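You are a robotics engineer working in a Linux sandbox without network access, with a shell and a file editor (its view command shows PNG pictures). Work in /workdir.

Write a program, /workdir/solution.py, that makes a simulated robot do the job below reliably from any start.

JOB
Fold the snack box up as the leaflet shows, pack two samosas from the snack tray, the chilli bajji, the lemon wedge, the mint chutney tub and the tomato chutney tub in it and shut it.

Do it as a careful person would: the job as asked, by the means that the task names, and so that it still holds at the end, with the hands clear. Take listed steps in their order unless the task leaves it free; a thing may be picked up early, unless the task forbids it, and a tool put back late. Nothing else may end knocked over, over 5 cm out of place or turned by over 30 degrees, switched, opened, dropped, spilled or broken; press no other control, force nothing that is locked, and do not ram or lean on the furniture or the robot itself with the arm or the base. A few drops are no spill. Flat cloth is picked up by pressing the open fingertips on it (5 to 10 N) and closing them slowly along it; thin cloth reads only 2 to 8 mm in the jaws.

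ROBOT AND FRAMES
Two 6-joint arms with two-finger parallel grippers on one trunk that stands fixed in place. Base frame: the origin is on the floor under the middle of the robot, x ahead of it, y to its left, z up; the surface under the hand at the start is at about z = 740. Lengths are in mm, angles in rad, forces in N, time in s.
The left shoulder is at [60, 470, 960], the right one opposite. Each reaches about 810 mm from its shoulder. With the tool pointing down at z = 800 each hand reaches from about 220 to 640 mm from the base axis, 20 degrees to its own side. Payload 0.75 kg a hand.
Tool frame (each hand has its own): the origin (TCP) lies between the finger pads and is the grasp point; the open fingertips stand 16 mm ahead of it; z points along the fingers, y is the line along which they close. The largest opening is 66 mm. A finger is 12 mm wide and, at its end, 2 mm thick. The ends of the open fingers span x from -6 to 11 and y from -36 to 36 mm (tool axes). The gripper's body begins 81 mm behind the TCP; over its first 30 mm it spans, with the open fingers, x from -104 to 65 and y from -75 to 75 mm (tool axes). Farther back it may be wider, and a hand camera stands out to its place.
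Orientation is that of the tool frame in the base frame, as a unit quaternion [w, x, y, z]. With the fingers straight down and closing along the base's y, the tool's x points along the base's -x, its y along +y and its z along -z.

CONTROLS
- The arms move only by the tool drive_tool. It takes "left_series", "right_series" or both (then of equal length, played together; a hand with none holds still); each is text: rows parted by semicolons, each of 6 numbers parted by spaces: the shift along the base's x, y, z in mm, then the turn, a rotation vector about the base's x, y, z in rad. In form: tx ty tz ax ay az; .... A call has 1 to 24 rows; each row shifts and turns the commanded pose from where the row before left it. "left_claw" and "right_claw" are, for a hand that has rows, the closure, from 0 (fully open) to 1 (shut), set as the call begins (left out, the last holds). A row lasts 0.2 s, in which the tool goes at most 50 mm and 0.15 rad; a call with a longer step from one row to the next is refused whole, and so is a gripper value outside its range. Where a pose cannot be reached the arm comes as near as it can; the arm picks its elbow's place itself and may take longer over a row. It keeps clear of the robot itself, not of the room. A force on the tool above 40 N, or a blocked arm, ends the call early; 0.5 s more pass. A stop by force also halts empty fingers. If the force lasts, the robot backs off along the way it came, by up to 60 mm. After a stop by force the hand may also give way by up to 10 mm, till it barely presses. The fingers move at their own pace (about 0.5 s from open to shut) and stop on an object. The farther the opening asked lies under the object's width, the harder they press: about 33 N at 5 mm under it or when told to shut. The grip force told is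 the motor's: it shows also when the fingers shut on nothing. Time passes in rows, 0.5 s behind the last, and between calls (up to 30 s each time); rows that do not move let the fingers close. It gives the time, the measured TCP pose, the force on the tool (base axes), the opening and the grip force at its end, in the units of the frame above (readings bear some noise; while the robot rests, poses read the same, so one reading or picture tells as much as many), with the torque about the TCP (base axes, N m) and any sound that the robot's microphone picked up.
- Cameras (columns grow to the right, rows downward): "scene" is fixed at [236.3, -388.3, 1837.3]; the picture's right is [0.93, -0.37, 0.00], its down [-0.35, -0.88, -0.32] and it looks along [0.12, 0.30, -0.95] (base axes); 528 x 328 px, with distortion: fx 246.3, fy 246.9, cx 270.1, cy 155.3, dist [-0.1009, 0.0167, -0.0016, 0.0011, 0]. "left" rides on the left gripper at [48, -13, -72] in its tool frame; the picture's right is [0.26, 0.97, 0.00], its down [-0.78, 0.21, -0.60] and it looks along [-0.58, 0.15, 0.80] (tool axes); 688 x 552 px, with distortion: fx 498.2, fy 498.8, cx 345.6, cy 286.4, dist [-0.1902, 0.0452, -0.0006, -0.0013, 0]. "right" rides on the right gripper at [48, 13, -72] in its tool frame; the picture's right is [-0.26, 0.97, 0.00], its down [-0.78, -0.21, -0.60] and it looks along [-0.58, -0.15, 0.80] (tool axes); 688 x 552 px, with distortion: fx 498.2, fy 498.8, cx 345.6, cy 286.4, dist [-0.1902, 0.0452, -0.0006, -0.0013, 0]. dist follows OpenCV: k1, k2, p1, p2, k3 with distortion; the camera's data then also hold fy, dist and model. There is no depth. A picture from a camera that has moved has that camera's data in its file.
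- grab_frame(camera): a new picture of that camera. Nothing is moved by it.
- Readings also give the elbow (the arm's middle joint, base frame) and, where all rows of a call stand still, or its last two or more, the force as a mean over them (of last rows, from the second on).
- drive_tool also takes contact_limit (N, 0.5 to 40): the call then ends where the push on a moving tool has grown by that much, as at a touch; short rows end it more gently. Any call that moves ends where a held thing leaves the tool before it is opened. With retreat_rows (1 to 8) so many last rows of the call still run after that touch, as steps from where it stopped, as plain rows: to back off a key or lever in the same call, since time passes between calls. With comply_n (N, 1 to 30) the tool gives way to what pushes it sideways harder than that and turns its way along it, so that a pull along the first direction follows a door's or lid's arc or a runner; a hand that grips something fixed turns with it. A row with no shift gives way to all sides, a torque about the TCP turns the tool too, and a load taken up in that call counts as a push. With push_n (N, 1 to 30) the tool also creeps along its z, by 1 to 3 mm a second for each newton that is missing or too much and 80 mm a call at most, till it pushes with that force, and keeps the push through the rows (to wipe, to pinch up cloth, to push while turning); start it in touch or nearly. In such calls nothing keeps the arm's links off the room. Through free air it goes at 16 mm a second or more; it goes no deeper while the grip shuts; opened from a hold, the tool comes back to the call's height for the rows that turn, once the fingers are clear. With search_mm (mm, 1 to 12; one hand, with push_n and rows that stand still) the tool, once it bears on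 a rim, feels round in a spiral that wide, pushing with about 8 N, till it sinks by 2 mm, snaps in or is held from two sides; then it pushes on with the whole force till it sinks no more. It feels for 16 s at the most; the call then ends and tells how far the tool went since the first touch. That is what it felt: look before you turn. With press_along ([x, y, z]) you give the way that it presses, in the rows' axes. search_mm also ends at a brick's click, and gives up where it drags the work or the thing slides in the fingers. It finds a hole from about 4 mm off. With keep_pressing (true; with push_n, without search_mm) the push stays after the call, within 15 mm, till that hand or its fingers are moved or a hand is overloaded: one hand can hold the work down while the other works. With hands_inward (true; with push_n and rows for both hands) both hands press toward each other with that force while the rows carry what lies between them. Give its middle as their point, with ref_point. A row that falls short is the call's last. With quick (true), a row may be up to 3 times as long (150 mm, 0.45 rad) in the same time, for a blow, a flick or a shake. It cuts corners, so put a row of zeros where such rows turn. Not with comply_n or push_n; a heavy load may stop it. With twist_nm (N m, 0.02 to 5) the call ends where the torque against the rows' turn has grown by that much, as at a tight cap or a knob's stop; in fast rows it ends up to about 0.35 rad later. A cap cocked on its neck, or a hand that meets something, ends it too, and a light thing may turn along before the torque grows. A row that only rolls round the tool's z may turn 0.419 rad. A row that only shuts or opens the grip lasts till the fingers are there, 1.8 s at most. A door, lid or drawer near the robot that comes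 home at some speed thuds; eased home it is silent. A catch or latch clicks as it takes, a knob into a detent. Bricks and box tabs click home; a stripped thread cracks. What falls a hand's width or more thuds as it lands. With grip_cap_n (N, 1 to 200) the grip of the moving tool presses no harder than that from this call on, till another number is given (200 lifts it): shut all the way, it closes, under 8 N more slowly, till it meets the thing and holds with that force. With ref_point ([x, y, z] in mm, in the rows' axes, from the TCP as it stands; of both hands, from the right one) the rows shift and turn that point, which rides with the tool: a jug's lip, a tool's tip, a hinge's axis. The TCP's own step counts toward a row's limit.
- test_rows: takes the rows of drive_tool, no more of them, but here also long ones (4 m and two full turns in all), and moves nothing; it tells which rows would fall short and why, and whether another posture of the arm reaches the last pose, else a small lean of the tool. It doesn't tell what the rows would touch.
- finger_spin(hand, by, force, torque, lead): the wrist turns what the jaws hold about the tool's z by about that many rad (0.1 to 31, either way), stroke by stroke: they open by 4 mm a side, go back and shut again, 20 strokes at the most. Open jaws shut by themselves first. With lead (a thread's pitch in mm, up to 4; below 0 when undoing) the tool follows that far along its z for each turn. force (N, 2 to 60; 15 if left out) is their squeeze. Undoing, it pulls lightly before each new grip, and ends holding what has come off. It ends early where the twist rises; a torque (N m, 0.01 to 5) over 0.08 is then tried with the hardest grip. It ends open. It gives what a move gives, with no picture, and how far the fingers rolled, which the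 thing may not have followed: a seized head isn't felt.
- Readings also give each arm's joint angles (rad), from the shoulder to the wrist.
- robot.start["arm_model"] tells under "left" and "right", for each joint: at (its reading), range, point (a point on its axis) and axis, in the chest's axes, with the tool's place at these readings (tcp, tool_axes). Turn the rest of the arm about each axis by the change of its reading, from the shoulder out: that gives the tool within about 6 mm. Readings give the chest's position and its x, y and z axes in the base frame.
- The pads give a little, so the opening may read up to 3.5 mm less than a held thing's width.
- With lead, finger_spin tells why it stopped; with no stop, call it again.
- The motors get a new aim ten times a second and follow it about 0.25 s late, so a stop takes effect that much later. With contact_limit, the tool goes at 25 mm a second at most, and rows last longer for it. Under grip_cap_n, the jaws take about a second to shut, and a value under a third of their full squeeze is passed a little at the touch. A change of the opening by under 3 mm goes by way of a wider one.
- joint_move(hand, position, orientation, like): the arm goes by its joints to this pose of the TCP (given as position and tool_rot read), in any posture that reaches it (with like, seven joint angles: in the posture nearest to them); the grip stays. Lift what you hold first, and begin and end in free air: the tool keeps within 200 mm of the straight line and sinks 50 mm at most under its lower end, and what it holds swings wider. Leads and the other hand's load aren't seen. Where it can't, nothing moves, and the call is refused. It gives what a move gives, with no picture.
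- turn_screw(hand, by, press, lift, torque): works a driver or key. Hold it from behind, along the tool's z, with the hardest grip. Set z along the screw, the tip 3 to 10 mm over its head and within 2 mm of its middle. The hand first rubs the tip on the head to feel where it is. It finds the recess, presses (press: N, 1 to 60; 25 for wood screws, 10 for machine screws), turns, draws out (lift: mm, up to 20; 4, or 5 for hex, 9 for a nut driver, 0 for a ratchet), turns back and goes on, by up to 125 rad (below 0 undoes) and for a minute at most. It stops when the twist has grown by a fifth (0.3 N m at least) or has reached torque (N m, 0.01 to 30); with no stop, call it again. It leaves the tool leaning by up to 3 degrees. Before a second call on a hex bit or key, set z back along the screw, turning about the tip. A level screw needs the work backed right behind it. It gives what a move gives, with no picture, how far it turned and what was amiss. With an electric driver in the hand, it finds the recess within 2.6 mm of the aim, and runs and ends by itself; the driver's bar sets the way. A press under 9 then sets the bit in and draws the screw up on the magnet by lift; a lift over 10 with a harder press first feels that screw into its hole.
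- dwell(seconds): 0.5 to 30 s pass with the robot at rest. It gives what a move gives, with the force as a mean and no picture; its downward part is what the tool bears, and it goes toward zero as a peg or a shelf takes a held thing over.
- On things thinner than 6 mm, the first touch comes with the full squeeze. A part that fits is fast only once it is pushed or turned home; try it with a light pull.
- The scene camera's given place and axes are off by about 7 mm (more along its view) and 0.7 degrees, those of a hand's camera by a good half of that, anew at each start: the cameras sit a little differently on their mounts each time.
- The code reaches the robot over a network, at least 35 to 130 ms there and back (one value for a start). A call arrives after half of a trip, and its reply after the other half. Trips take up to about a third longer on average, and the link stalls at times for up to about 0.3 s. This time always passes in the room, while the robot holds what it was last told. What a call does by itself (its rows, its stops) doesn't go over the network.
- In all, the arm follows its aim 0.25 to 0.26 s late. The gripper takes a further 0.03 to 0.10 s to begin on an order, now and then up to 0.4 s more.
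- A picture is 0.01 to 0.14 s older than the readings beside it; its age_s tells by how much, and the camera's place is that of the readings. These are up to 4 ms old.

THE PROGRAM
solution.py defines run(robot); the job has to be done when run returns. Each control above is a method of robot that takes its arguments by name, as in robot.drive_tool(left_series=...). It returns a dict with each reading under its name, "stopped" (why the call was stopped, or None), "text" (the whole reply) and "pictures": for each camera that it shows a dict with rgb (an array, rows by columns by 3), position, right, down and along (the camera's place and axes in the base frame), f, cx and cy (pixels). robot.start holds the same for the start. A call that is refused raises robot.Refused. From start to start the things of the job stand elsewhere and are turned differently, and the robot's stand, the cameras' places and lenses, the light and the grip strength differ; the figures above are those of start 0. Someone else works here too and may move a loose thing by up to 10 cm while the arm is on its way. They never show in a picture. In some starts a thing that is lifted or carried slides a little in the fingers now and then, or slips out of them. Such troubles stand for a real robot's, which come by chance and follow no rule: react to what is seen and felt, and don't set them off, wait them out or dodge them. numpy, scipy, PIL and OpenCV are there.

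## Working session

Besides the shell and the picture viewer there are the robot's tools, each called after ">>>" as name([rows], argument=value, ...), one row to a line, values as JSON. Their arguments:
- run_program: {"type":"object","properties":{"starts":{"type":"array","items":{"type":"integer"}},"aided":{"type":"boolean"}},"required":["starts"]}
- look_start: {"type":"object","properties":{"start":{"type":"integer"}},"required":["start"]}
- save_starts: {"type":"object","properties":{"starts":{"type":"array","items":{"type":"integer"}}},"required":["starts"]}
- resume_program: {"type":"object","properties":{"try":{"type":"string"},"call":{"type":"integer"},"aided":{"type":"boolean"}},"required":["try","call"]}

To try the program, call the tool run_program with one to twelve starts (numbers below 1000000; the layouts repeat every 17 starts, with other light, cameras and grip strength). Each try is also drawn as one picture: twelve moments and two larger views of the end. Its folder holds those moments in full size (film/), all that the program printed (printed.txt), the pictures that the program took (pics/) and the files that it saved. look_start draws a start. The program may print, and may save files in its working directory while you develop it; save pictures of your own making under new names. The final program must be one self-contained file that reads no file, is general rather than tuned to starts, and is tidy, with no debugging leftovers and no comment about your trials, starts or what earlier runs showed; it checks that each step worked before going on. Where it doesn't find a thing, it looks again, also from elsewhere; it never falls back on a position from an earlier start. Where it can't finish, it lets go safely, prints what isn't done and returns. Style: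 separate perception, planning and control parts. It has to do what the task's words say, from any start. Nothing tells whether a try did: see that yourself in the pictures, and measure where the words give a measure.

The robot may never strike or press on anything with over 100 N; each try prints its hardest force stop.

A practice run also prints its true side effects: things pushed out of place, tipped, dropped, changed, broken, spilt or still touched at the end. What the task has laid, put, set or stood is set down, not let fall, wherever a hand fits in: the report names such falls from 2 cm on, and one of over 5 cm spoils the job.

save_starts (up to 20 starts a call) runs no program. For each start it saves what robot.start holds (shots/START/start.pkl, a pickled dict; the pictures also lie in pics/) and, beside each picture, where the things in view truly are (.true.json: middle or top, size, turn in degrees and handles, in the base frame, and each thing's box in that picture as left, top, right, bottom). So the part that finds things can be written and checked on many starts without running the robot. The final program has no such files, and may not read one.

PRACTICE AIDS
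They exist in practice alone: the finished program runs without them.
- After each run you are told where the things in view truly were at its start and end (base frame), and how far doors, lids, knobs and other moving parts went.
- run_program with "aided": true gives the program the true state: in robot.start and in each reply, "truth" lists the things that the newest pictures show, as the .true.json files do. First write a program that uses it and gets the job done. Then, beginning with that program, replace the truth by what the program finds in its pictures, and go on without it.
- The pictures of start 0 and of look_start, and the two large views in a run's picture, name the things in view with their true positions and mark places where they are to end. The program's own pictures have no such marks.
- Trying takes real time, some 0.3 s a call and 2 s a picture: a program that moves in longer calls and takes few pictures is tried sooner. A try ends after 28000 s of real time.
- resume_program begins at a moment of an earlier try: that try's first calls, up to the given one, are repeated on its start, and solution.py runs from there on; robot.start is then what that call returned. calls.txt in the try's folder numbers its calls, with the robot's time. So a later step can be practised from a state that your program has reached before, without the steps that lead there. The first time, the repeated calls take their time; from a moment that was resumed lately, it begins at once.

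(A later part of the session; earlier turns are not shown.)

```bash
cd /workdir; cat src/e_folding.py
```

```text
# Lifting a chain of three panels by its free edge with one finger.  Each row has the angles of
# the three creases and the hand's lean (degrees), the finger's overlap with the edge, and its
# forces along and across the card.
ROLL = [(7, 0, 0, 35, 12, 0, 0), (17, 8, 7, 22, 10, 1, 4.5), (36, 8, 7, 14, 10, 1, 3.5),
        (60, 7, 6, 8, 11, 1, 3), (75, 7, 6, 6, 11, 0, 3), (90, 7, 6, 4, 10, 0, 3),
        (93, 20, 12, 0, 10, 0, 8), (93, 42, 11, 0, 10, 0, 6.5), (84, 50, 11, 0, 10, 3, 6),
        (85, 70, 11, 0, 10, 3, 6), (87, 90, 11, 0, 10, 2, 7), (87, 92, 22, 0, 10, 2, 10)]
UNROLL = [(87, 88, 20, 0, 10, 0, 3), (80, 65, 20, 0, 10, 0, 2), (60, 55, 20, 0, 10, 0, 0)]
RAISE = [(3, 0, 0, 35, 12, 0, 0), (17, 14, 3, 22, 12, 0.5, 2), (36, 12, 3, 16, 12, 0.5, 1.5),
         (60, 10, 2, 16, 14, 0, 1), (90, 9, 2, 25, 16, 0, 1), (93, 13, 3, 25, 16, 0, 2)]
LOWER = [(80, 5, 1, 0, 12, 0, 0), (62, 0, 0, 0, 12, 0, 0), (45, 0, 0, 0, 12, 0, 0)]

# Scooping up the blank's near edge: its tilt, how far under and below the edge the fingertip is,
# the hand's lean and slant, and the forces inward and upward.
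SCOOP = [(0, -7, -2.5, 19, 0, 0, 0), (0, 3.5, -1, 22, 0, 2, -1), (8, 6, 6, 29, 0, 2, 1),
         (20, 15, 8, 42, 5, 2, 2), (30, 25, 5, 45, 15, 2, 2), (36, 28, 3, 45, 15, 2, 2)]
# Setting it down with the near wall in the jaws: its tilt, the wall's slope, how far the blank
# has come toward the robot, and the force downward.
FORK = [(25, 25, 0, -0.8), (15, 35, 0, 1), (7, 50, 12, 2), (2, 62, 30, 3), (0, 70, 50, 3)]
PRISE_ANGLE = rad(35)
SIDE_PUSH = rad(150)
TWIST = rad(150)

# Turning the inner wall down with the jaws astride the front: the inner fingertip's place (x, z),
# the opening, the hand's tilt, and the forces along x and z.
TURN_DOWN = [(135, 78, 52, 0, 0, 0), (84, 76, 52, 0, -1, -1), (57, 62, 52, 0, 0, -3),
             (54, 50, 52, 0, 2, -6), (55, 38, 52, 0, 2, -12), (61, 27, 46, 0, 3, -9),
             (67, 20, 36, 6, 3, -5), (74, 15, 28, 10, 3, -1), (82, 14, 20, 12, 2, 3),
             (86.5, 14, 15, 12, 0, 3)]

# Swinging the lid over with a finger's back: the angles of the back wall and the lid, how far up
# the lid the finger is, the hand's lean, and the forces across and along the lid.
SWING = [(38, 0, 168, 65, 0, 0), (60, 3, 168, 58, 0.6, 0), (88, 8, 164, 50, 1, 0.5),
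         (91, 20, 158, 45, 3, 1.5), (91, 40, 145, 35, 2.5, 2)]
SWING_ON = [(91, 55, 100, 22, 2.5, 1.5), (90, 62, 62, 16, 3.5, 2), (89, 65, 44, 16, 4, 2),
            (89, 66, 44, 40, 4, 0)]
# Bending the flap in behind the front wall: the angles of the lid and the flap, and the force.
TUCK = [(66, 52, 0), (70, 70, 2), (72, 88, 3.5), (75, 104, 5), (79, 104, 5), (82, 102, 5)]
NEST = 58.0                     # the opening at which one finger is on the lid, the other behind it


def sweep(start, end, step):
    return np.linspace(start, end, int(abs(end - start) / rad(step)) + 2)


def with_midpoints(rows):
    rows = np.array(rows, float)
    return np.insert(rows, range(1, len(rows)), (rows[1:] + rows[:-1]) / 2, 0)


class FoldPlanner(Planner):
    """The strokes that fold the box, as poses and the forces to exert at them."""

    # ---- the first wall, from a blank that lies flat ----------------------------------

    def fork(self):
        s = self.near()
        return Bite(side_wall(s), -45 * s, rad(20), rad(15) * s, -s)

    def tilted(self, tilt, bend=0.0, shift=0.0):
        """The blank's frames when it is lifted about its far crease."""
        s = self.near()
        hinge = turned_about(PANELS[side_wall(-s)].pivot, EX * s * tilt)
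        return panel_frames(self.world.box() @ frame(p=(0, s * shift, 0)) @ hinge, {side_wall(s): bend})

    def prise_place(self):
        """Where along the box its near edge is lifted, so that both hands reach their places."""
        return np.clip(20 - self.near() * self.world.box()[1, 3], -30, 58)

    def prising(self, angle, beyond=0.0):
        """The pose in which a fingertip bears on the near edge of the tilted blank."""
        s, reach = self.near(), 2 * HALF + WALL + beyond
        R = rot(EX * s * 0.8 * angle) @ oriented(vec(0.2, -0.12 * s, -1), EY)
        tip = vec(self.prise_place(), s * (reach * np.cos(angle) - HALF), 1 + reach * np.sin(angle))
        return self.world.box() @ placed(tip, R, self.fork().trailing_tip(OPEN))

    def prise_stroke(self, start, end):
        angles = sweep(start, end, 5)
        return ([self.prising(a) for a in angles],
                [self.box_way(*rot(EX * self.near() * a) @ [0, -9 * self.near(), 1]) for a in angles])

    def scoop_stroke(self):
        bite, poses, forces = self.fork(), [], []
        for tilt, under, below, lean, slant, inward, upward in SCOOP:
            tip = apply(bite.crease(self.tilted(rad(tilt))), [0, bite.width - under, -CARD / 2 - below])
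            R = bite.crease(self.tilted(0.0))[:3, :3] @ bite.axes(rad(90 - lean), rad(slant) * self.near())
            poses.append(placed(tip, R, bite.trailing_tip(OPEN)))
            forces.append(self.box_way(0, -inward * self.near(), upward))
        return poses, forces

    def fork_stroke(self, opening=None):
        return ([self.fork().holding(self.tilted(rad(tilt), rad(slope - tilt), shift), opening)
                 for tilt, slope, shift, _ in FORK], [-row[3] * EZ for row in FORK])

    def after_fork(self):
        return self.world.box() @ frame(p=(0, self.near() * FORK[-1][2], 0))

    # ---- pushing a wall over ---------------------------------------------------------

    def push_stroke(self, bite, start, end, kept, clear=0.0):
        """Push a wall on with the trailing finger, the fingers about down."""
        poses, forces = [], []
        for angle in sweep(start, end, 8):
            frames = self.world.frames(**{bite.name: angle})
            lean, overlap, grab = (np.interp(angle, rad([20, 50, 85]), values) for values in
                                   (rad([12, 10, 4]), (7.5, 9, 13), (4, 3, 0)))
            poses.append(bite.pushing(frames, np.pi / 2 - angle - lean, overlap, clear))
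            forces.append(bite.crease(frames)[:3, :3]
                          @ [0, -grab, crease_moment(angle, kept) / (bite.width - 5)])
        return poses, forces

    def choose_push(self, name, deepest):
        """The hand and the bite that push a wall over from where it rests."""
        angle, card, fixtures = self.world.angle(name), box_cloud(self.world.frames()), self.fixtures()

        def room(choice):
            hand, bite = choice
            poses = self.push_stroke(bite, angle, deepest, angle)[0]
            return self.room(hand, [shifted(poses[0], 35 * EZ)] + poses[::4], OPEN, fixtures, card)

        return best(((slant ** 2, (hand, Bite(name, along, 0.0, slant, flip))) for hand, along, slant, flip
                     in product(HANDS, (45, -45), rad([0, 18, -18, 32, -32]), (1, -1))),
                    room, 20, "push a side up")

    # ---- twisting small flaps --------------------------------------------------------

    def twist_stroke(self, bite, start, end):
        return [bite.pinching(self.world.frames(**{bite.name: a})) for a in sweep(start, end, 15)]

    def _pinches(self, hand, name):
        """Ways to pinch an ear, a wing or the lid's flap, with their costs."""
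        panel = PANELS[name]
        for flip in (1, -1):
            if "ear" in name:
                crease = crease_frame(self.world.frames(), name)
                upward, outward = np.sign(crease[2, 0]), rot_z(bearing_of(hand, crease[:3, 3]))
                for sway in rad([0, 4, 8]):
                    yield 4 * sway, Bite(name, 6 * upward, 0.0, -np.pi / 2 * upward, flip, 33,
                                         rot(-sway * outward[:, 1]))
            elif "wing" in name:
                for slant in rad([55, 65, 75]):
                    yield slant - rad(55), Bite(name, (-296 - panel.pivot[0]) * panel.axis[0], 0.0,
                                                slant * panel.axis[0], flip, 27)
            else:
                for along, slant in product((0, 40, -40), rad([0, 20, -20, 40, -40, 55, -55])):
                    yield abs(along) / 200 + abs(slant) / 2, Bite(name, along, 0.0, slant, flip, 17)

    def choose_twist(self, hand, name, deepest):
        avoid = np.vstack([self.fixtures(), self.other_arm(hand)])

        def room(bite):
            poses = self.twist_stroke(bite, self.world.angle(name), deepest)
            return self.room(hand, [drawn_back(poses[0], 35)] + poses, 0, avoid)

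        return best(self._pinches(hand, name), room, 25, "turn the " + name.strip("+-"))

    # ---- the front and the back ------------------------------------------------------

    def edge_stroke(self, bite, rows):
        poses, forces = [], []
        for *angles, lean, overlap, grab, force in with_midpoints(rows):
            frames = self.world.frames(**dict(zip(lineage(bite.name)[::-1], rad(angles))))
            poses.append(bite.pushing(frames, rad(90 - sum(angles) - lean), overlap))
            forces.append(bite.crease(frames)[:3, :3] @ [0, -grab, force])
        return poses, forces

    def before_edge(self, bite, rows, outward, upward):
        """The stroke's first pose, but short of the edge."""
        return shifted(self.edge_stroke(bite, rows[:2])[0][0],
                       self.box_way(*PANELS[bite.name].out) * outward + upward * EZ)

    def edge_room(self, hand, bite, rows, avoid):
        way = [self.before_edge(bite, rows, 16, 2)] + self.edge_stroke(bite, rows)[0][::2]
        return min(self.room(hand, way[:2], OPEN, avoid), self.room(hand, way, OPEN))

    def edge_bites(self, name):
        """Ways to get a finger under the blank's front or back end, with their costs."""
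        alongs = (0,) if name == "inner" else (20, -20, 50, -50)
        return [(slant ** 2 + abs(along) / 200, Bite(name, along, 0.0, slant, flip))
                for along, slant, flip in product(alongs, rad([0, 15, -15]), (1, -1))]

    def choose_edge(self, hand, name, rows):
        fixtures = self.fixtures()
        return best(self.edge_bites(name), lambda bite: self.edge_room(hand, bite, rows, fixtures), 20,
                    "get under the blank's end")

    def either_way_round(self, hand, poses_for, what):
        """Of the hand's two ways round, 1 and -1, the one with more room for some poses."""
        other = self.other_arm(hand)
        return best([(0, 1), (0, -1)], lambda flip: self.room(hand, poses_for(flip), 30, other), 40, what)

    def astride(self, flip, x, z, opening, tilt=0.0):
        """The pose with the jaws astride the front wall and the inner fingertip at (x, z)."""
        R = rot_y(-rad(tilt)) @ oriented(-EZ, flip * EX)
        return self.world.box() @ placed(vec(x, 0, z), R, TIP - [0, flip * opening / 2, 0])

    def on_front_wall(self, flip, z):
        return self.world.box() @ placed(vec(89, 0, z), oriented(-EZ, flip * EY))

    # ---- the lid ---------------------------------------------------------------------

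    def lid_frames(self, back, lid, flap=52):
        return self.world.frames(back=rad(back), lid=rad(lid), flap=rad(flap))

    def behind_lid(self, flip, back, lid, up, lean, clear=0.0, opening=OPEN):
        point = apply(self.lid_frames(back, lid)["lid"], [-HALF - WALL - up, 0, -1 - clear])
        R = self.world.box()[:3, :3] @ rot_y(-rad(lean)) @ oriented(-EZ, flip * EX)
        return placed(point, R, TIP + [0, flip * (opening / 2 + 1), 0])

    def swing_stroke(self, flip, rows):
        return ([self.behind_lid(flip, *row[:4]) for row in rows],
                [self.lid_frames(*row[:2])["lid"][:3, :3] @ [row[5], 0, row[4]] for row in rows])

    def lid_cloud(self, back, lid):
        frames = self.lid_frames(back, lid, np.degrees(self.world.angle("flap")))
        return box_cloud({name: T for name, T in frames.items() if "lid" in lineage(name)})

    def before_flap(self, flip, lid, flap, clear=0.0):
        point = apply(self.lid_frames(90, lid, flap)["flap"], PANELS["flap"].pivot * EX - [26, 0, 2 + clear])
        return placed(point, self.world.box()[:3, :3] @ rot_y(rad(45)) @ oriented(-EZ, flip * EX))

    def on_lid(self, flip, x, z):
        return self.world.box() @ placed(vec(x, 0, z), rot_y(rad(30)) @ oriented(-EZ, flip * EX))

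    # ---- where to work ---------------------------------------------------------------

    def footprint(self, zone=NOTHING):
        """Points on the table under the box as it is folded, and in a zone, in the box's frame."""
        return np.vstack([box_cloud(panel_frames(np.eye(4), self.world.angles())), zone]) * [1, 1, 0]

    def _work_place(self, xs, ys, ideal, room, zone=NOTHING):
        """A place for the box, and the points on the table that it needs free to get and be there.

        With the box supposed at a place, room(points) tells how well the hands can work on it.
        Tubs count against a place only as a cost, for they can be set aside.
        """
        here, tubs = self.world.box(), [thing for thing in self.things if thing.kind is TUB]
        fixed, loose = self.fixtures(tubs), np.vstack([NOTHING] + [tub.cloud()[::3] for tub in tubs])
        card, needed = (cKDTree(self.footprint(extra)[:, :2]) for extra in (NOTHING, zone))

        def gap(place, points):
            return min(tree.query(apply(inverse(T), points)[:, :2])[0].min(initial=99)
                       for tree, T in ((needed, place), (card, blend(here, place, 0.5))))

        def room_at(place):
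            least = gap(place, fixed) - 4
            with self.world.supposing(place):
                return least if least <= 0 else min(least, room(fixed))

        places = [(0.25 + np.hypot(x - ideal[0], y - ideal[1]) / 150 + abs(turn), on_table(x, y, np.pi / 2 + turn))
                  for x, y, turn in product(xs, ys, rad([0, 6, -6]))]
        if (xs[0] - 6 < here[0, 3] < xs[-1] + 8 and ys[0] - 6 < here[1, 3] < ys[-1] + 6
                and abs(yaw_of(here) - rad(90)) < rad(9)):
            places.append((0.0, here))
        place = best([(cost + 0.5 * (gap(T, loose) < 8), T) for cost, T in places], room_at, 9, "make room for the work")
        return place, np.vstack([apply(place, self.footprint(zone))] + [
            apply(blend(here, place, u), self.footprint()) for u in (0.3, 0.65)])

    def blank_place(self):
        def room(_):
            return min(self.room("right", poses, 40) for poses in (
                [self.prising(0), self.prising(PRISE_ANGLE)], self.scoop_stroke()[0][1::2], self.fork_stroke()[0][::2]))

        return self._work_place((422, 430, 440), range(-90, 71, 10), (430, 20), room,
                                self.footprint() + [0, FORK[-1][2], 0])

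    def _twist_room(self, hand, name):
        strokes = (self.twist_stroke(bite, 0, TWIST) for _, bite in self._pinches(hand, name))
        return max(self.room(hand, [drawn_back(poses[0], 35)] + poses[::2], 0) for poses in strokes)

    def front_ears_place(self):
        return self._work_place((350, 365, 380, 395), range(-70, 81, 10), self.world.box()[:2, 3],
                                lambda _: min(self._twist_room("left", "front ear" + s) for s in "+-"))

    def front_wall_place(self):
        def room(fixed):
            return max(self.edge_room("left", bite, ROLL, fixed) for _, bite in self.edge_bites("inner")) - 3

        return self._work_place((350, 365, 380, 395), range(-90, 81, 10), self.world.box()[:2, 3], room)

    def back_place(self):
        behind = np.mgrid[-425:-360:10, -10:51:10, :1].reshape(3, -1).T

        def room(_):
            ear = self._twist_room("right", "back ear-")
            with self.world.supposing(back=rad(39), lid=rad(2)):
                return min(ear, self._twist_room("right", "wing-") - 5)

        return self._work_place((365, 380, 390), range(-10, 41, 10), (378, 20), room, behind)
```

```bash
cd /workdir; cat src/g_job.py
```

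```text
# ======================================================================================
# The job
# ======================================================================================

# Hand poses for calibration, from the blank's floor: ahead, aside, height; heading, lean, roll.
CALIBRATION = [(-90, 170, 960, 20, 0, 0), (-40, 130, 850, 50, 20, 40), (-20, 130, 835, 60, 35, -50),
               (-110, 200, 850, -10, 10, -30)]
# Places on the table that are looked over, one after another, for a thing that is missing.
LOOKOUTS = [vec(x, side * y, TABLE_Z) for x, y in
            [(460, 430), (640, 380), (320, 440), (520, 580), (700, 520), (540, 200), (300, 220), (420, 30)]
            for side in (1, -1)]
TRIES = 4
GRIP_ON_FOOD = 8.0              # N


def trace(*words):
    pass


def in_degrees(**angles):
    return {name: rad(angle) for name, angle in angles.items()}


class Worker:
    """Getting about, looking and holding: what all steps of the job are made of."""

    def __init__(self, robot):
        self.robot = robot
        self.world = World(robot.start["pictures"]["scene"])
        self.rig = Rig(robot, self.world)
        self.arms = self.rig.arms
        self.left, self.right = self.arms["left"], self.arms["right"]
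        self.plan = PackPlanner(self.rig)
        self.states = [{}]              # how the creases being worked on may stand after a mishap
        self.lost_at = []               # where to look first for a thing that has gone missing

    # ---- getting about ---------------------------------------------------------------

    def travel(self, arm, T, opening=None):
        stations = self.plan.route(arm, T, arm.opening if opening is None else opening)
        self.rig.play(arm.through(stations, claw=opening))
        arm.learn()

    def park(self, *arms):
        for arm in arms:
            T = frame(leaning(0.0), (320, -400 * SIDE[arm.hand], 1000))
            if np.linalg.norm(arm.target()[:3, 3] - T[:3, 3]) > 30:
                self.travel(arm, T)

    def let_go(self, arm, opening=None, distance=40):
        """Ease off, open the jaws if asked, and draw back along the fingers."""
        T = arm.target()
        arm.follow([T])
        if opening is not None:
            arm.grip(opening)
        arm.follow([drawn_back(T, distance)], 90)
        self.world.jostle()

    # ---- looking at the box ----------------------------------------------------------

    def overlook(self):
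        return View("scene", self.robot.grab_frame(camera="scene")["pictures"]["scene"])

    def look(self, arm, states=({},)):
        view = arm.look()
        sighting = self.world.see_box(view, states)
        trace("look", view, sighting)
        return sighting

    def inspect(self, arm, point, states=({},), height=240):
        """Look at a point of the box from the hand's own side."""
        point = apply(self.world.box(), point)
        self.travel(arm, self.plan.view(arm.hand, point, SIDE[arm.hand] * np.pi / 2, height), OPEN)
        if self.look(arm, states).fails():
            raise Trouble("the box does not look as expected")

    def find_box_again(self):
        """Find the box anew, wherever it has gone, and see how its creases stand."""
        world, scene = self.world, self.overlook()
        _, place = find_box(world, scene, yaw_of(world.box()) + rad(np.arange(-45, 46, 3)))
        shift, turn = step_between(world.box(), place)
        if np.linalg.norm(shift) > 16 or abs(turn[2]) > rad(5):
            world.put_box(place, [8, 8, 0.04])
        world.loosen("box", [4, 4, 0.02])
        for arm, x in ((self.left, 40), (self.right, -110)):
            self.inspect(arm, vec(x * self.plan.near(), 0, 10), self.states, 300)
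            self.park(arm)
        self.states = [{}]

    # ---- looking for things ----------------------------------------------------------

    def hand_for(self, point):
        return self.left if point[1] > self.world.box()[1, 3] - 60 else self.right

    def note_things(self, view, whole=0.75):
        """Bring the list of things up to date from a picture; gives those that it shows."""
        plan, to_camera = self.plan, inverse(self.world.camera(view))
        found = [thing for thing in find_things(self.world, view)
                 if thing.whole >= whole and plan.on_free_table(thing.place())]
        old = [thing for thing in plan.things if all(thing.distance(new) > 28 for new in found)]
        old.sort(key=lambda thing: bool(view.lens.shows(apply(to_camera, thing.cloud())).all())
                 and not plan.in_box(thing))
        plan.things = [thing for name, number in NUMBER.items()
                       for thing in [t for t in found + old if t.name == name][:number]]
        trace("things", view, found)
        return found

    def look_over(self, point, height=320):
        arm = self.hand_for(point)
        self.park(self.arms[OTHER[arm.hand]])
        self.travel(arm, self.plan.view(arm.hand, point, bearing_of(arm.hand, point), height), OPEN)
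        view = arm.look()
        self.note_things(view)
        return view

    def look_for_missing(self, first=()):
        for point in [*first, *LOOKOUTS]:
            if len(self.plan.things) == sum(NUMBER.values()):
                return
            with suppress(Trouble):
                self.look_over(point)
        if len(self.plan.things) < sum(NUMBER.values()):
            raise Trouble("not all the things to pack can be seen")

    # ---- holding and moving the box --------------------------------------------------

    def press_on(self, arm, T, force):
        self.travel(arm, shifted(T, 25 * EZ), 0)
        arm.follow([T, T], 60, push=[np.zeros(3), force])
        trace("hold", arm)

    def hold(self, arm, spots, avoid, force=-20 * EZ, height=CARD):
        """Press shut fingers on one of some spots of the card, off the other hand's way."""
        self.press_on(arm, self.plan.press(arm.hand, spots, avoid, height=height), force)

    def expect_card(self, arm, what):
        trace("pinch", arm)
        if not 0.8 < arm.opening < 4.5:
            raise Trouble("the %s is not between the jaws" % what)

    def take_wall(self, arm, T):
        self.travel(arm, drawn_back(T, 45), 26)
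        arm.follow([T], 70)
        arm.grip(0)
        self.expect_card(arm, "side wall")

    def box_moved(self, place):
        self.world.put_box(place, [6, 6, 0.04])
        for arm, x in ((self.left, 40), (self.right, -110)):
            self.inspect(arm, vec(x * self.plan.near(), 0, 10), height=280)
            self.park(arm)

    def drag_blank(self, place):
        """Slide the flat blank to a place under two fingertips."""
        move = place @ inverse(self.world.box())
        ends = [[(50, 0), (30, 0)], [(-250, 0), (-210, 0)]][::self.plan.near()]
        starts = {}
        for arm, spots in zip((self.left, self.right), ends):
            starts[arm] = self.plan.press(arm.hand, spots, move=move)
            self.press_on(arm, starts[arm], -6 * EZ)
        self.rig.play(*(arm.along([T, move @ T], 45, -6 * EZ + 2.5 * unit(step_between(T, move @ T)[0]))
                        for arm, T in starts.items()))
        for arm in starts:
            trace("dragged", arm)
            self.let_go(arm)
        self.park(self.right)
        self.box_moved(place)

    def slide_box(self, place):
        """Take the box to a place by its near wall."""
        move = place @ inverse(self.world.box())
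        first, T = self.plan.wall_pinch("right", (-60, -40, -20, 0), 22, move=move)
        self.take_wall(self.right, first)
        self.right.follow([shifted(T, 4 * EZ), shifted(move @ T, 4 * EZ), move @ T], 45)
        self.let_go(self.right, 26, 45)
        self.park(self.right)
        self.box_moved(place)

    def make_room(self, choose, bring):
        """Get the box to a place that suits the next step, after taking the tubs out of its way."""
        for _ in range(3):
            place, needed = choose()
            for name in (MINT, TOMATO):
                tub = next(thing for thing in self.plan.things if thing.name == name)
                if closest(needed[:, :2], tub.cloud()[:, :2]) < 7:
                    self.move_thing(tub, list(self.plan.places_aside(tub, needed)))
                    self.park(self.left, self.right)
            if np.allclose(place, self.world.box(), atol=1e-3):
                return
            trace("bring", place[:2, 3], np.degrees(yaw_of(place)))
            bring(place)

    # ---- moving things ---------------------------------------------------------------

    def home_in(self, arm, thing, places):
        """Look at a thing from close above until the grasp is sure; gives it and where it leads."""
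        grasp, foot = self.plan.choose_grasp(arm.hand, thing, places)
        for _ in range(4):
            self.travel(arm, grasp.eyeing(), OPEN)
            alike = [t for t in self.note_things(arm.look(), 0.55) if t.name == thing.name
                     and t.distance(thing) < 130 and not self.plan.in_box(t)]
            if not alike:
                self.plan.things = [t for t in self.plan.things if t is not thing]
                self.lost_at = [thing.place()]
                raise Trouble("the %s is not where it was" % thing.name)
            thing = min(alike, key=thing.distance)
            grasp, foot = self.plan.choose_grasp(arm.hand, thing, places, grasp.pose)
            shift, turn = step_between(arm.target(), grasp.eyeing())
            if np.linalg.norm(shift) < 20 and np.linalg.norm(turn) < 0.3:
                break
        return grasp, foot

    def set_down(self, arm, T, opening):
        arm.follow([shifted(T, 12 * EZ)], 80, carrying=True)
        arm.follow([T], 25, -1.5 * EZ, carrying=True)
        trace("down", arm)
        arm.grip(opening, grip_cap_n=200)
        self.let_go(arm, distance=60)

    def move_thing(self, thing, places):
        """Pick a thing up and set it down at one of some places."""
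        arm = self.hand_for(thing.place())
        self.park(self.arms[OTHER[arm.hand]])
        grasp, foot = self.home_in(arm, thing, places)
        thing, move = grasp.thing, grasp.move_to(foot)
        path = self.plan.carry_path(arm.hand, grasp, foot)
        above = drawn_back(grasp.pose, 42)
        self.travel(arm, above, grasp.opening)
        arm.settle(above)
        arm.follow([drawn_back(grasp.pose, 8)], 50)
        arm.follow([grasp.pose], 25, -2.0 * EZ * (thing.kind.low == 0))
        arm.grip(0, grip_cap_n=GRIP_ON_FOOD)
        held = arm.opening
        trace("gripped", arm)
        if abs(held - thing.kind.width) > 11:
            arm.grip(grasp.opening, grip_cap_n=200)
            raise Trouble("the %s is not between the jaws" % thing.name)
        self.plan.things.remove(thing)
        try:
            arm.follow([grasp.pose, shifted(grasp.pose, 15 * EZ)], 40, carrying=True)
            arm.follow(path, 130, carrying=True)
            trace("carried", arm)
            if arm.opening < 0.6 * held:
                raise Trouble("the %s slipped out" % thing.name)
            self.set_down(arm, move @ grasp.pose, min(OPEN, held + 12))
        except Trouble:
            self.lost_at = [arm.tip() * [1, 1, 0] + TABLE_Z * EZ, thing.place()]
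            if arm.opening > 0.6 * held and arm.squeeze > 2:
                arm.follow([shifted(arm.target(), 30 * EZ), path[0]], 60)
                self.set_down(arm, grasp.pose, grasp.opening)
            arm.grip(grasp.opening, grip_cap_n=200)
            raise
        self.plan.things.append(Thing(thing.name, move @ thing.pose))
        self.look_over(foot[:3, 3], 240) if foot[2, 3] < TABLE_Z + 1 else self.look_in(arm)

    def look_in(self, arm):
        middle = self.world.box()[:3, 3]
        self.travel(arm, self.plan.view(arm.hand, middle, bearing_of(arm.hand, middle), 260), OPEN)
        view = arm.look()
        self.world.see_box(view)
        self.note_things(view)

    # ---- ways of folding -------------------------------------------------------------

    def push_over(self, arm, bite, start, kept):
        """Push a side wall far over, let the crease set, and come away."""
        self.states = [{bite.name: angle} for angle in rad([15, 40, 62, 85])]
        poses, forces = self.plan.push_stroke(bite, start, SIDE_PUSH, kept)
        arm.follow(poses[:1], 60, forces[0], OPEN)
        arm.follow(poses, 30, forces)
        trace("pushed", arm)
        self.rig.wait(12)
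        poses, forces = self.plan.push_stroke(bite, SIDE_PUSH, rad(55), rad(70))
        arm.follow(poses, 40, np.array(forces) * np.linspace(1, 0, len(forces))[:, None])
        arm.follow([shifted(arm.target(), 60 * EZ)], 80)
        self.world.assume(bite.name, rad(85), rad(6))

    def twist(self, arm, bite, deepest, seconds):
        """Pinch a small flap and turn it well past where it is to stay."""
        name, kept = bite.name, kept_angle(deepest)
        poses = self.plan.twist_stroke(bite, self.world.angle(name), deepest)
        self.states = [{name: angle} for angle in (0, kept / 2, kept)]
        self.travel(arm, drawn_back(poses[0], 35), 28)
        arm.follow(poses[:1], 70)
        arm.grip(0)
        self.expect_card(arm, name.strip("+-"))
        arm.follow(poses, 120)
        self.expect_card(arm, name.strip("+-"))
        self.rig.wait(seconds)
        arm.follow(self.plan.twist_stroke(bite, deepest, kept), 120)
        self.let_go(arm, 24, 35)
        self.world.assume(name, kept, rad(5))
        self.states = [{}]

    def get_under(self, arm, bite, rows, helper, pinches, lift, force):
        """Put a fingertip under the blank's end while the other hand lifts the box by its wall."""
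        self.travel(arm, self.plan.before_edge(bite, rows, 20, 35), OPEN)
        self.look(arm)
        arm.follow([self.plan.before_edge(bite, rows, 16, 2)])
        arm.learn()
        self.take_wall(helper, pinches[0])
        helper.follow([shifted(pinches[0], lift * EZ)], 50)
        arm.follow([self.plan.before_edge(bite, rows, 0, 1)], 40)
        trace("under", arm)
        helper.follow([shifted(pinches[0], 3 * EZ), pinches[1], pinches[1]], 50, [0 * force, 0.2 * force, force])
        trace("hold", helper)

    def lift_by_edge(self, arm, bite, rows, back_rows, seconds):
        poses, forces = self.plan.edge_stroke(bite, rows)
        arm.follow(poses[1:], 40, forces[1:])
        trace("lifted", arm)
        self.rig.wait(seconds)
        poses, forces = self.plan.edge_stroke(bite, back_rows)
        arm.follow(poses, 50, forces)


class Job(Worker):
    """The steps, in the leaflet's order.  Each does what is still to do of it, and checks it."""

    def steps(self):
        return [("find the blank", self.calibrate),
                ("find the things to pack", self.survey),
                ("fold the near side up", self.first_side),
                ("fold both sides up", self.sides),
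                ("turn the front ears in", self.front_ears),
                ("fold the front wall up and over", self.front_wall),
< truncated lines 329-407 >
...ising(0, -1)], 20, plan.box_way(0, -9 * s, -2)),
                      holder.along([holder.target()], push=plan.box_way(0, 3 * s, -24)))
        poses, forces = plan.prise_stroke(0, PRISE_ANGLE)
        arm.follow(poses, 30, forces)
        trace("prised", arm)
        self.rig.wait(2)
        poses, forces = plan.prise_stroke(PRISE_ANGLE, rad(5))
        arm.follow(poses, 60, np.array(forces) * np.linspace(1, 0.6, len(forces))[:, None])
        self.rig.play(arm.along([plan.prising(rad(5), 12)], 30), holder.along([holder.target()], push=-24 * EZ))
        poses, forces = plan.scoop_stroke()
        arm.follow([shifted(poses[0], 12 * EZ)], 60)
        arm.learn()
        trace("edge", arm, "snap")
        arm.follow(poses[:2], 30, forces[:2])
        arm.follow(poses[2:], 60, forces[2:])
        for opening in (OPEN, 40, bite.opening - 1):
            poses, forces = plan.fork_stroke(max(opening, bite.opening))
            arm.follow(poses[:1], 50, forces[0], opening)
        trace("forked", arm, "snap")
        self.let_go(holder, distance=50)
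        self.park(holder)
        arm.follow(poses[1:], 60, forces[1:])
        trace("bent", arm)
        world.put_box(plan.after_fork(), [4, 4, 0.03])
        world.assume(far, rad(15), rad(2))
        self.inspect(holder, vec(30, 0, 0), [{near: rad(69)}, {near: 0}])
        self.require(near, 50)
        way = plan.push_stroke(bite, rad(70), SIDE_PUSH, 0)[0][::3]
        self.hold(holder, [(60, -30 * s), (75, -50 * s)], hands_cloud(way, OPEN))
        self.push_over(arm, bite, rad(70), rad(35))
        self.let_go(holder)
        self.park(holder)
        for ear in ("front ear", "back ear"):
            world.assume(ear + near[-1], rad(-3), rad(3))
        self.inspect(arm, vec(0, 40 * s, 10), self.states)
        self.park(arm)

    def sides(self):
        plan = self.plan
        for name in ("side+", "side-"):
            angle = self.world.angle(name)
            if self.stands(name, 75):
                continue
            hand, bite = plan.choose_push(name, SIDE_PUSH)
            arm, holder = self.arms[hand], self.arms[OTHER[hand]]
            away = -np.sign(bite.along * PANELS[name].axis[0])
            way = plan.push_stroke(bite, angle, SIDE_PUSH, angle)[0][::3]
            self.hold(holder, [(away * 30, 0), (away * 45, 0), (away * 65, 0)], hands_cloud(way, OPEN))
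            self.inspect(arm, PANELS[name].pivot * [1, 0.7, 1])
            angle = self.world.angle(name)
            outside = plan.push_stroke(bite, angle, SIDE_PUSH, angle, 7)[0][0]
            self.travel(arm, shifted(outside, 35 * EZ), OPEN)
            arm.follow([outside], 50)
            self.push_over(arm, bite, angle, angle)
            self.let_go(holder)
            self.park(holder)
            self.inspect(arm, PANELS[name].pivot * [1, 0.5, 1], self.states)
            self.park(arm)
            self.require(name, 75)

    # ---- ears ------------------------------------------------------------------------

    def ears(self, end, arm, holder, spots, height):
        names, deepest = [end + " ear+", end + " ear-"], TWIST
        point = PANELS[end].pivot * 1.1 + 20 * EZ
        for name in names:
            if not self.stands(name, 68):
                bite = self.plan.choose_twist(arm.hand, name, deepest)
                way = hands_cloud(self.plan.twist_stroke(bite, 0, deepest), 24)
                self.hold(holder, spots, way, -16 * EZ, height)
                self.inspect(arm, point)
                self.twist(arm, bite, deepest, 7)
                self.let_go(holder)
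                self.park(holder, arm)
        self.inspect(arm, point)
        self.park(arm)
        for name in names:
            self.require(name, 68)

    def front_ears(self):
        self.make_room(self.plan.front_ears_place, self.slide_box)
        self.ears("front", self.left, self.right, [(-40, 0), (-65, 0), (-60, 45), (-60, -45)], CARD)

    def back_ears(self):
        self.make_room(self.plan.back_place, self.slide_box)
        self.ears("back", self.right, self.left, [(91, 0), (91, 40), (91, -40)], WALL + CARD)

    # ---- the double front wall -------------------------------------------------------

    def front_wall(self):
        plan, arm, helper = self.plan, self.left, self.right
        if self.stands("top", 30):
            return
        self.make_room(plan.front_wall_place, self.slide_box)
        bite = plan.choose_edge("left", "inner", ROLL)
        way = plan.edge_stroke(bite, ROLL)[0]
        self.inspect(arm, vec(130, 0, 0))
        self.park(arm)
        self.states = [in_degrees(front=a, top=b, inner=1) for a, b in ((0, 0), (20, 0), (52, 10), (52, 48))]
        pinches = plan.wall_pinch("right", (-40, -55, -68), 20, hands_cloud(way[::2], OPEN))
        self.get_under(arm, bite, ROLL, helper, pinches, 24, plan.box_way(3, 0, -22))
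        self.lift_by_edge(arm, bite, ROLL, UNROLL, 5)
        arm.follow([shifted(arm.target(), 40 * EZ)], 80)
        self.let_go(helper, 26, 45)
        self.park(helper)
        self.inspect(arm, vec(110, 0, 20), self.states)
        self.park(arm)
        self.require("top", 30)

    def hold_for_front(self, flip, force):
        way = [self.plan.astride(flip, *row[:4]) for row in TURN_DOWN] + [
            self.plan.on_front_wall(f, 50) for f in (1, -1)]
        self.hold(self.right, [(-60, 0), (-75, 0)], hands_cloud(way, 52), force)
        self.inspect(self.left, vec(90, 0, 20), height=200)

    def front_flip(self):
        return self.plan.either_way_round(
            "left", lambda flip: [self.plan.astride(flip, *row[:4]) for row in TURN_DOWN], "reach the front wall")

    def inner_wall(self):
        plan, arm = self.plan, self.left
        if self.stands("inner", 70):
            return
        flip = self.front_flip()
        self.hold_for_front(flip, -22 * EZ)
        self.states = [in_degrees(front=a, top=b, inner=c) for a, b, c in ((52, 52, 3), (55, 55, 30), (90, 70, 109))]
        for offset in (0, -3, 3, -5):
            self.travel(arm, plan.astride(flip, 135, 110, 52), 52)
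            for x, z, opening, tilt, along, down in TURN_DOWN:
                x += offset * (x < 70)
                arm.follow([plan.astride(flip, x, z, opening, tilt)], 40, plan.box_way(along, 0, down), opening)
                trace("turn", arm)
                if z == 78:
                    arm.learn()
            arm.follow([arm.target()], claw=0)
            trace("doubled", arm)
            doubled = 8.5 < arm.opening < 15
            self.rig.wait(3)
            arm.grip(30 if doubled else 52)
            arm.follow([shifted(arm.target(), 75 * EZ)], 80)
            self.inspect(arm, vec(90, 0, 20), self.states[2:] if doubled else self.states[:2], 200)
            if doubled:
                break
        self.let_go(self.right)
        self.park(self.right, arm)
        self.require("inner", 70)

    def tabs(self):
        plan, arm, clicks = self.plan, self.left, self.rig.clicks
        flip = self.front_flip()
        across = plan.either_way_round("left", lambda f: [plan.on_front_wall(f, 50)], "press on the front wall")
        self.hold_for_front(flip, plan.box_way(-2, 0, -25))
        for force in (17, 20, 23):
            self.travel(arm, plan.astride(flip, 76, 70, 36), 36)
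            arm.follow([plan.astride(flip, 77, 15, 36)], 60)
            self.rig.play(arm.along([plan.astride(flip, 87, 15, 36)], 15, plan.box_way(force, 0, -0.4 * force)),
                          self.right.along([self.right.target()], push=plan.box_way(-0.4 * force, 0, -25)))
            self.rig.wait(3)
            trace("outward", arm, "snap")
            self.rig.play(arm.along([plan.astride(flip, 79, 15, 36)], 30),
                          self.right.along([self.right.target()], push=-18 * EZ))
            arm.follow([plan.astride(flip, 78, 70, 36)], 60)
            if self.rig.clicks == clicks:
                self.travel(arm, plan.on_front_wall(across, 66), 0)
                arm.settle(plan.on_front_wall(across, 66))
                arm.follow([plan.on_front_wall(across, 50)] * 2, 30, [-3 * EZ, -(force + 9) * EZ])
                self.rig.wait(5)
                trace("latch", arm, "snap")
                self.let_go(arm)
            if self.rig.clicks > clicks:
                break
        self.let_go(self.right)
        self.park(self.right, arm)
        if self.rig.clicks == clicks:
            raise Trouble("the tabs have not clicked home")
        for name in ("front", "top", "inner", "side+", "side-", "front ear+", "front ear-"):
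            self.world.assume(name, rad(89.5), rad(0.7))
        self.states = [{}]

    # ---- the back and the lid --------------------------------------------------------

    def back_wall(self):
        plan, arm, helper = self.plan, self.right, self.left
        if self.stands("back", 25):
            return
        self.inspect(arm, vec(-290, 0, 0))
        self.park(arm)
        bite = plan.choose_edge("right", "flap", RAISE)
        avoid = np.vstack([hands_cloud(plan.edge_stroke(bite, RAISE)[0], OPEN), plan.lid_cloud(93, 13)])
        pinches = plan.wall_pinch("left", (-25, -40, -10), 20, avoid)
        self.states = [in_degrees(back=a, lid=1) for a in (0, 20, 39)]
        self.get_under(arm, bite, RAISE, helper, pinches, 35, -15 * EZ)
        self.lift_by_edge(arm, bite, RAISE, LOWER, 7)
        arm.follow([shifted(arm.target(), plan.box_way(-25, 0, 45))], 80)
        self.let_go(helper, 26, 45)
        self.park(helper)
        self.inspect(arm, vec(-200, 0, 70), self.states, 260)
        self.park(arm)
        self.require("back", 25)

    def wings_and_flap(self):
        plan, arm, helper = self.plan, self.right, self.left
        folds = [("wing+", 152, 7, 72), ("wing-", 152, 7, 72), ("flap", 98, 2, 35)]
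        pinch = plan.wall_pinch("left", (-25, -10, -40, 10), 20, plan.lid_cloud(60, 10))[0]
        self.take_wall(helper, pinch)
        helper.follow([pinch], 50, -15 * EZ)
        for name, deepest, seconds, enough in folds:
            if not self.stands(name, enough):
                self.inspect(arm, apply(inverse(self.world.box()) @ self.world.frames()["lid"], [-260, 0, 0]), height=220)
                self.twist(arm, plan.choose_twist("right", name, rad(deepest)), rad(deepest), seconds)
        self.let_go(helper, 26, 45)
        self.park(helper)
        self.inspect(arm, vec(-220, 0, 90), height=260)
        self.park(arm)
        for name, _, _, enough in folds:
            self.require(name, enough)

    def pack(self, index):
        name, *slot = SLOTS_IN_BOX[index]
        due = [row[0] for row in SLOTS_IN_BOX[:index + 1]].count(name)
        self.look_for_missing(self.lost_at)
        loose = [t for t in self.plan.things if t.name == name and not self.plan.in_box(t)]
        if NUMBER[name] - len(loose) < due:
            self.move_thing(min(loose, key=lambda t: t.place()[0]), list(self.plan.slots(*slot)))

    def shut(self):
        plan, world, arm, helper = self.plan, self.world, self.right, self.left
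        self.park(arm, helper)
        self.inspect(helper, vec(-40, 0, 30), height=280)
        self.park(helper)
        self.states = [in_degrees(back=a, lid=b) for a, b in ((39, 1), (55, 15), (65, 40), (90, 80), (90, 90))]
        flip = plan.either_way_round("right", lambda f: plan.swing_stroke(f, SWING + SWING_ON)[0], "swing the lid")
        way = plan.either_way_round("left", lambda f: [plan.before_flap(f, *row[:2]) for row in TUCK], "tuck the flap in")
        poses, forces = plan.swing_stroke(flip, SWING)
        avoid = np.vstack([hands_cloud(poses, OPEN)] + [plan.lid_cloud(91, lid) for lid in (20, 30, 42)])
        pinch = plan.wall_pinch("left", (40, 30, 50), 26, avoid)[0]
        self.take_wall(helper, pinch)
        helper.follow([pinch], push=-14 * EZ)
        self.travel(arm, plan.behind_lid(flip, *SWING[0][:4], 25), OPEN)
        arm.follow(poses, 70, forces)
        trace("swung", arm, "snap")
        self.let_go(helper, 22, 60)
        poses, forces = plan.swing_stroke(flip, SWING_ON)
        arm.follow(poses, 70, forces)
        nested = plan.behind_lid(flip, 90, 66, 44, 40, opening=NEST)
        arm.follow([nested], 20, -4 * EZ, NEST)
        trace("nested", arm, "snap")
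        world.assume("back", rad(90), rad(2))
        world.assume("lid", rad(66), rad(3))
        self.travel(helper, plan.before_flap(way, *TUCK[0][:2], 25), 0)
        trace("tuck", helper, "snap")
        for lid, flap, force in TUCK:
            self.rig.play(helper.along([plan.before_flap(way, lid, flap)], 40, plan.box_way(-force, 0, -0.3 * force)),
                          arm.along([nested], push=plan.box_way(force, 0, -2)))
            trace("tuck", helper, "snap")
        arm.follow([plan.behind_lid(flip, 90, 82, 44, 32, opening=NEST)], push=plan.box_way(5, 0, -4))
        self.rig.play(helper.along([drawn_back(helper.target(), 40)], 40), arm.along([arm.target()], push=-4 * EZ))
        helper.follow([plan.on_lid(way, 100, 100), plan.on_lid(way, 70, 85)], 80)
        helper.follow([plan.on_lid(way, 70, 51)], 40, -5 * EZ)
        self.rig.wait(15)
        trace("pressed", helper, "snap")
        self.let_go(arm)
        self.let_go(helper)
        for name in ("back", "lid", "flap", "wing+", "wing-"):
            world.assume(name, rad(89), rad(2))
        self.park(arm)
        self.inspect(helper, vec(40, 0, 45), self.states)
        self.park(helper)
        self.require("lid", 85)

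    # ---- mishaps ---------------------------------------------------------------------

    def stand_clear(self):
        """Ease off, let go of the card and take both hands away."""
        for arm in self.arms.values():
            with suppress(Trouble, self.robot.Refused):
                if arm.target()[2, 3] < TABLE_Z + 230:
                    self.let_go(arm, min(OPEN, arm.opening + 20) if arm.opening > 0.6 else None, 55)
        for arm in self.arms.values():
            with suppress(Trouble, self.robot.Refused):
                self.park(arm)

    def attempt(self, step):
        """Do a step, looking again after each mishap; gives what went wrong if it stays undone."""
        trouble = None
        for _ in range(TRIES):
            try:
                if trouble is not None and step != self.calibrate:
                    self.find_box_again()
                step()
                self.states = [{}]
                return None
            except (Trouble, self.robot.Refused) as error:
                trouble = error
                trace("TROUBLE", str(error))
                self.stand_clear()
        return trouble


def run(robot):
    job = Job(robot)
    steps = job.steps()
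    for index, (_, step) in enumerate(steps):
        trouble = job.attempt(step)
        if trouble is not None:
            print("Not done: %s. Stopped because %s." % ("; ".join(w for w, _ in steps[index:]), trouble))
            return
    job.stand_clear()
    print("The box is folded, packed and shut.")
```

```bash
cd /workdir; sed -n 325,412p src/g_job.py
```

```text
                ("fold the near side up", self.first_side),
                ("fold both sides up", self.sides),
                ("turn the front ears in", self.front_ears),
                ("fold the front wall up and over", self.front_wall),
                ("turn the inner wall down", self.inner_wall),
                ("press the inner wall's tabs home", self.tabs),
                ("turn the back ears in", self.back_ears),
                ("fold the back wall up", self.back_wall),
                ("fold the lid's wings and flap in", self.wings_and_flap),
                *(("pack a " + slot[0], partial(self.pack, index)) for index, slot in enumerate(SLOTS_IN_BOX)),
                ("shut the lid", self.shut)]

    def stands(self, name, degrees):
        return self.world.angle(name) > rad(degrees)

    def require(self, name, degrees):
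        if not self.stands(name, degrees):
            raise Trouble("the %s stands at only %.0f degrees" % (name, np.degrees(self.world.angle(name))))

    # ---- first look round ------------------------------------------------------------

    def fly(self, poses):
        """Take both hands, well above everything, to their poses."""
        self.rig.play(*(arm.through([self.world.readings_for(hand, poses[hand])], claw=OPEN)
                        for hand, arm in self.arms.items()))
        for arm in self.arms.values():
            arm.learn()

    def calibrate(self):
        """Find the blank, and from it and the fingers' outlines the errors of arms and cameras."""
        world = self.world
        aside = {hand: frame(leaning(0.0), (300, -400 * SIDE[hand], 1060)) for hand in HANDS}
        self.fly(aside)
        for arm in self.arms.values():
            world.see_fingers(arm.look())
        scenes = [self.overlook(), View("scene", self.robot.start["pictures"]["scene"])]
        fit, place = find_box(world, scenes[0], rad(np.arange(0, 360, 3)))
        trace("blank", fit)
        world.put_box(place, [8, 8, 0.04])
        world.see_box(scenes[0])
        self.plan.leaflet = find_leaflet(world, scenes)
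        x, y = np.clip(place[:2, 3], (390, -60), (450, 60))
        failed = 0
        for dx, dy, z, *angles in CALIBRATION:
            heading, lean, roll = rad(angles)
            self.fly({hand: frame(leaning(s * heading, lean, s * roll), (x + dx, y - s * dy, z))
                      for hand, s in SIDE.items()})
            failed += sum(self.look(arm).fails() for arm in self.arms.values())
        self.fly(aside)
        if failed > 2:
            raise Trouble("the blank cannot be made out")

    def survey(self):
        plan = self.plan
        for arm in self.arms.values():
            self.note_things(arm.look())
        self.look_for_missing()
        food = [thing for thing in plan.things if thing.kind is not TUB]
        middle = np.mean([thing.place() for thing in food], 0)
        plan.tray = find_tray(self.world, [self.look_over(middle + shift, 340) for shift in (-40 * EY, 40 * EY)], food)
        trace("tray", plan.tray[:2, 3], np.degrees(yaw_of(plan.tray)), plan.leaflet[:2, 3])
        self.park(self.left, self.right)

    # ---- the sides -------------------------------------------------------------------

    def first_side(self):
        """With nothing to grip on the flat blank, crease its far side by lifting the near edge,
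        so that this edge stays off the table; then scoop it up and bend the near wall in the jaws."""
        plan, world, s = self.plan, self.world, self.plan.near()
        near, far, bite = side_wall(s), side_wall(-s), plan.fork()
        if self.stands(near, 12):
            return
        self.make_room(plan.blank_place, self.drag_blank)
        holder, arm = (self.left, self.right)[::s]
        self.states = [{near: rad(a), far: rad(b)} for a, b in ((0, 0), (0, 15), (35, 15))]
        raised = box_cloud(plan.tilted(rad(36)))
        way = [plan.prising(PRISE_ANGLE)] + plan.scoop_stroke()[0][-1:]
        self.hold(holder, [(plan.prise_place() + ahead, -114 * s) for ahead in (15, 28)],
                  np.vstack([raised[raised[:, 2] > TABLE_Z + 14], hands_cloud(way, OPEN)]), -24 * EZ)
        self.travel(arm, shifted(plan.prising(0, 9), 25 * EZ), OPEN)
        self.look(arm)
        arm.follow([shifted(plan.prising(0, 7), 8 * EZ), plan.prising(0, 5)], 25, [np.zeros(3), -1.5 * EZ])
        self.rig.play(arm.along([plan.prising(0, -1)], 20, plan.box_way(0, -9 * s, -2)),
                      holder.along([holder.target()], push=plan.box_way(0, 3 * s, -24)))
        poses, forces = plan.prise_stroke(0, PRISE_ANGLE)
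        arm.follow(poses, 30, forces)
        trace("prised", arm)
        self.rig.wait(2)
```

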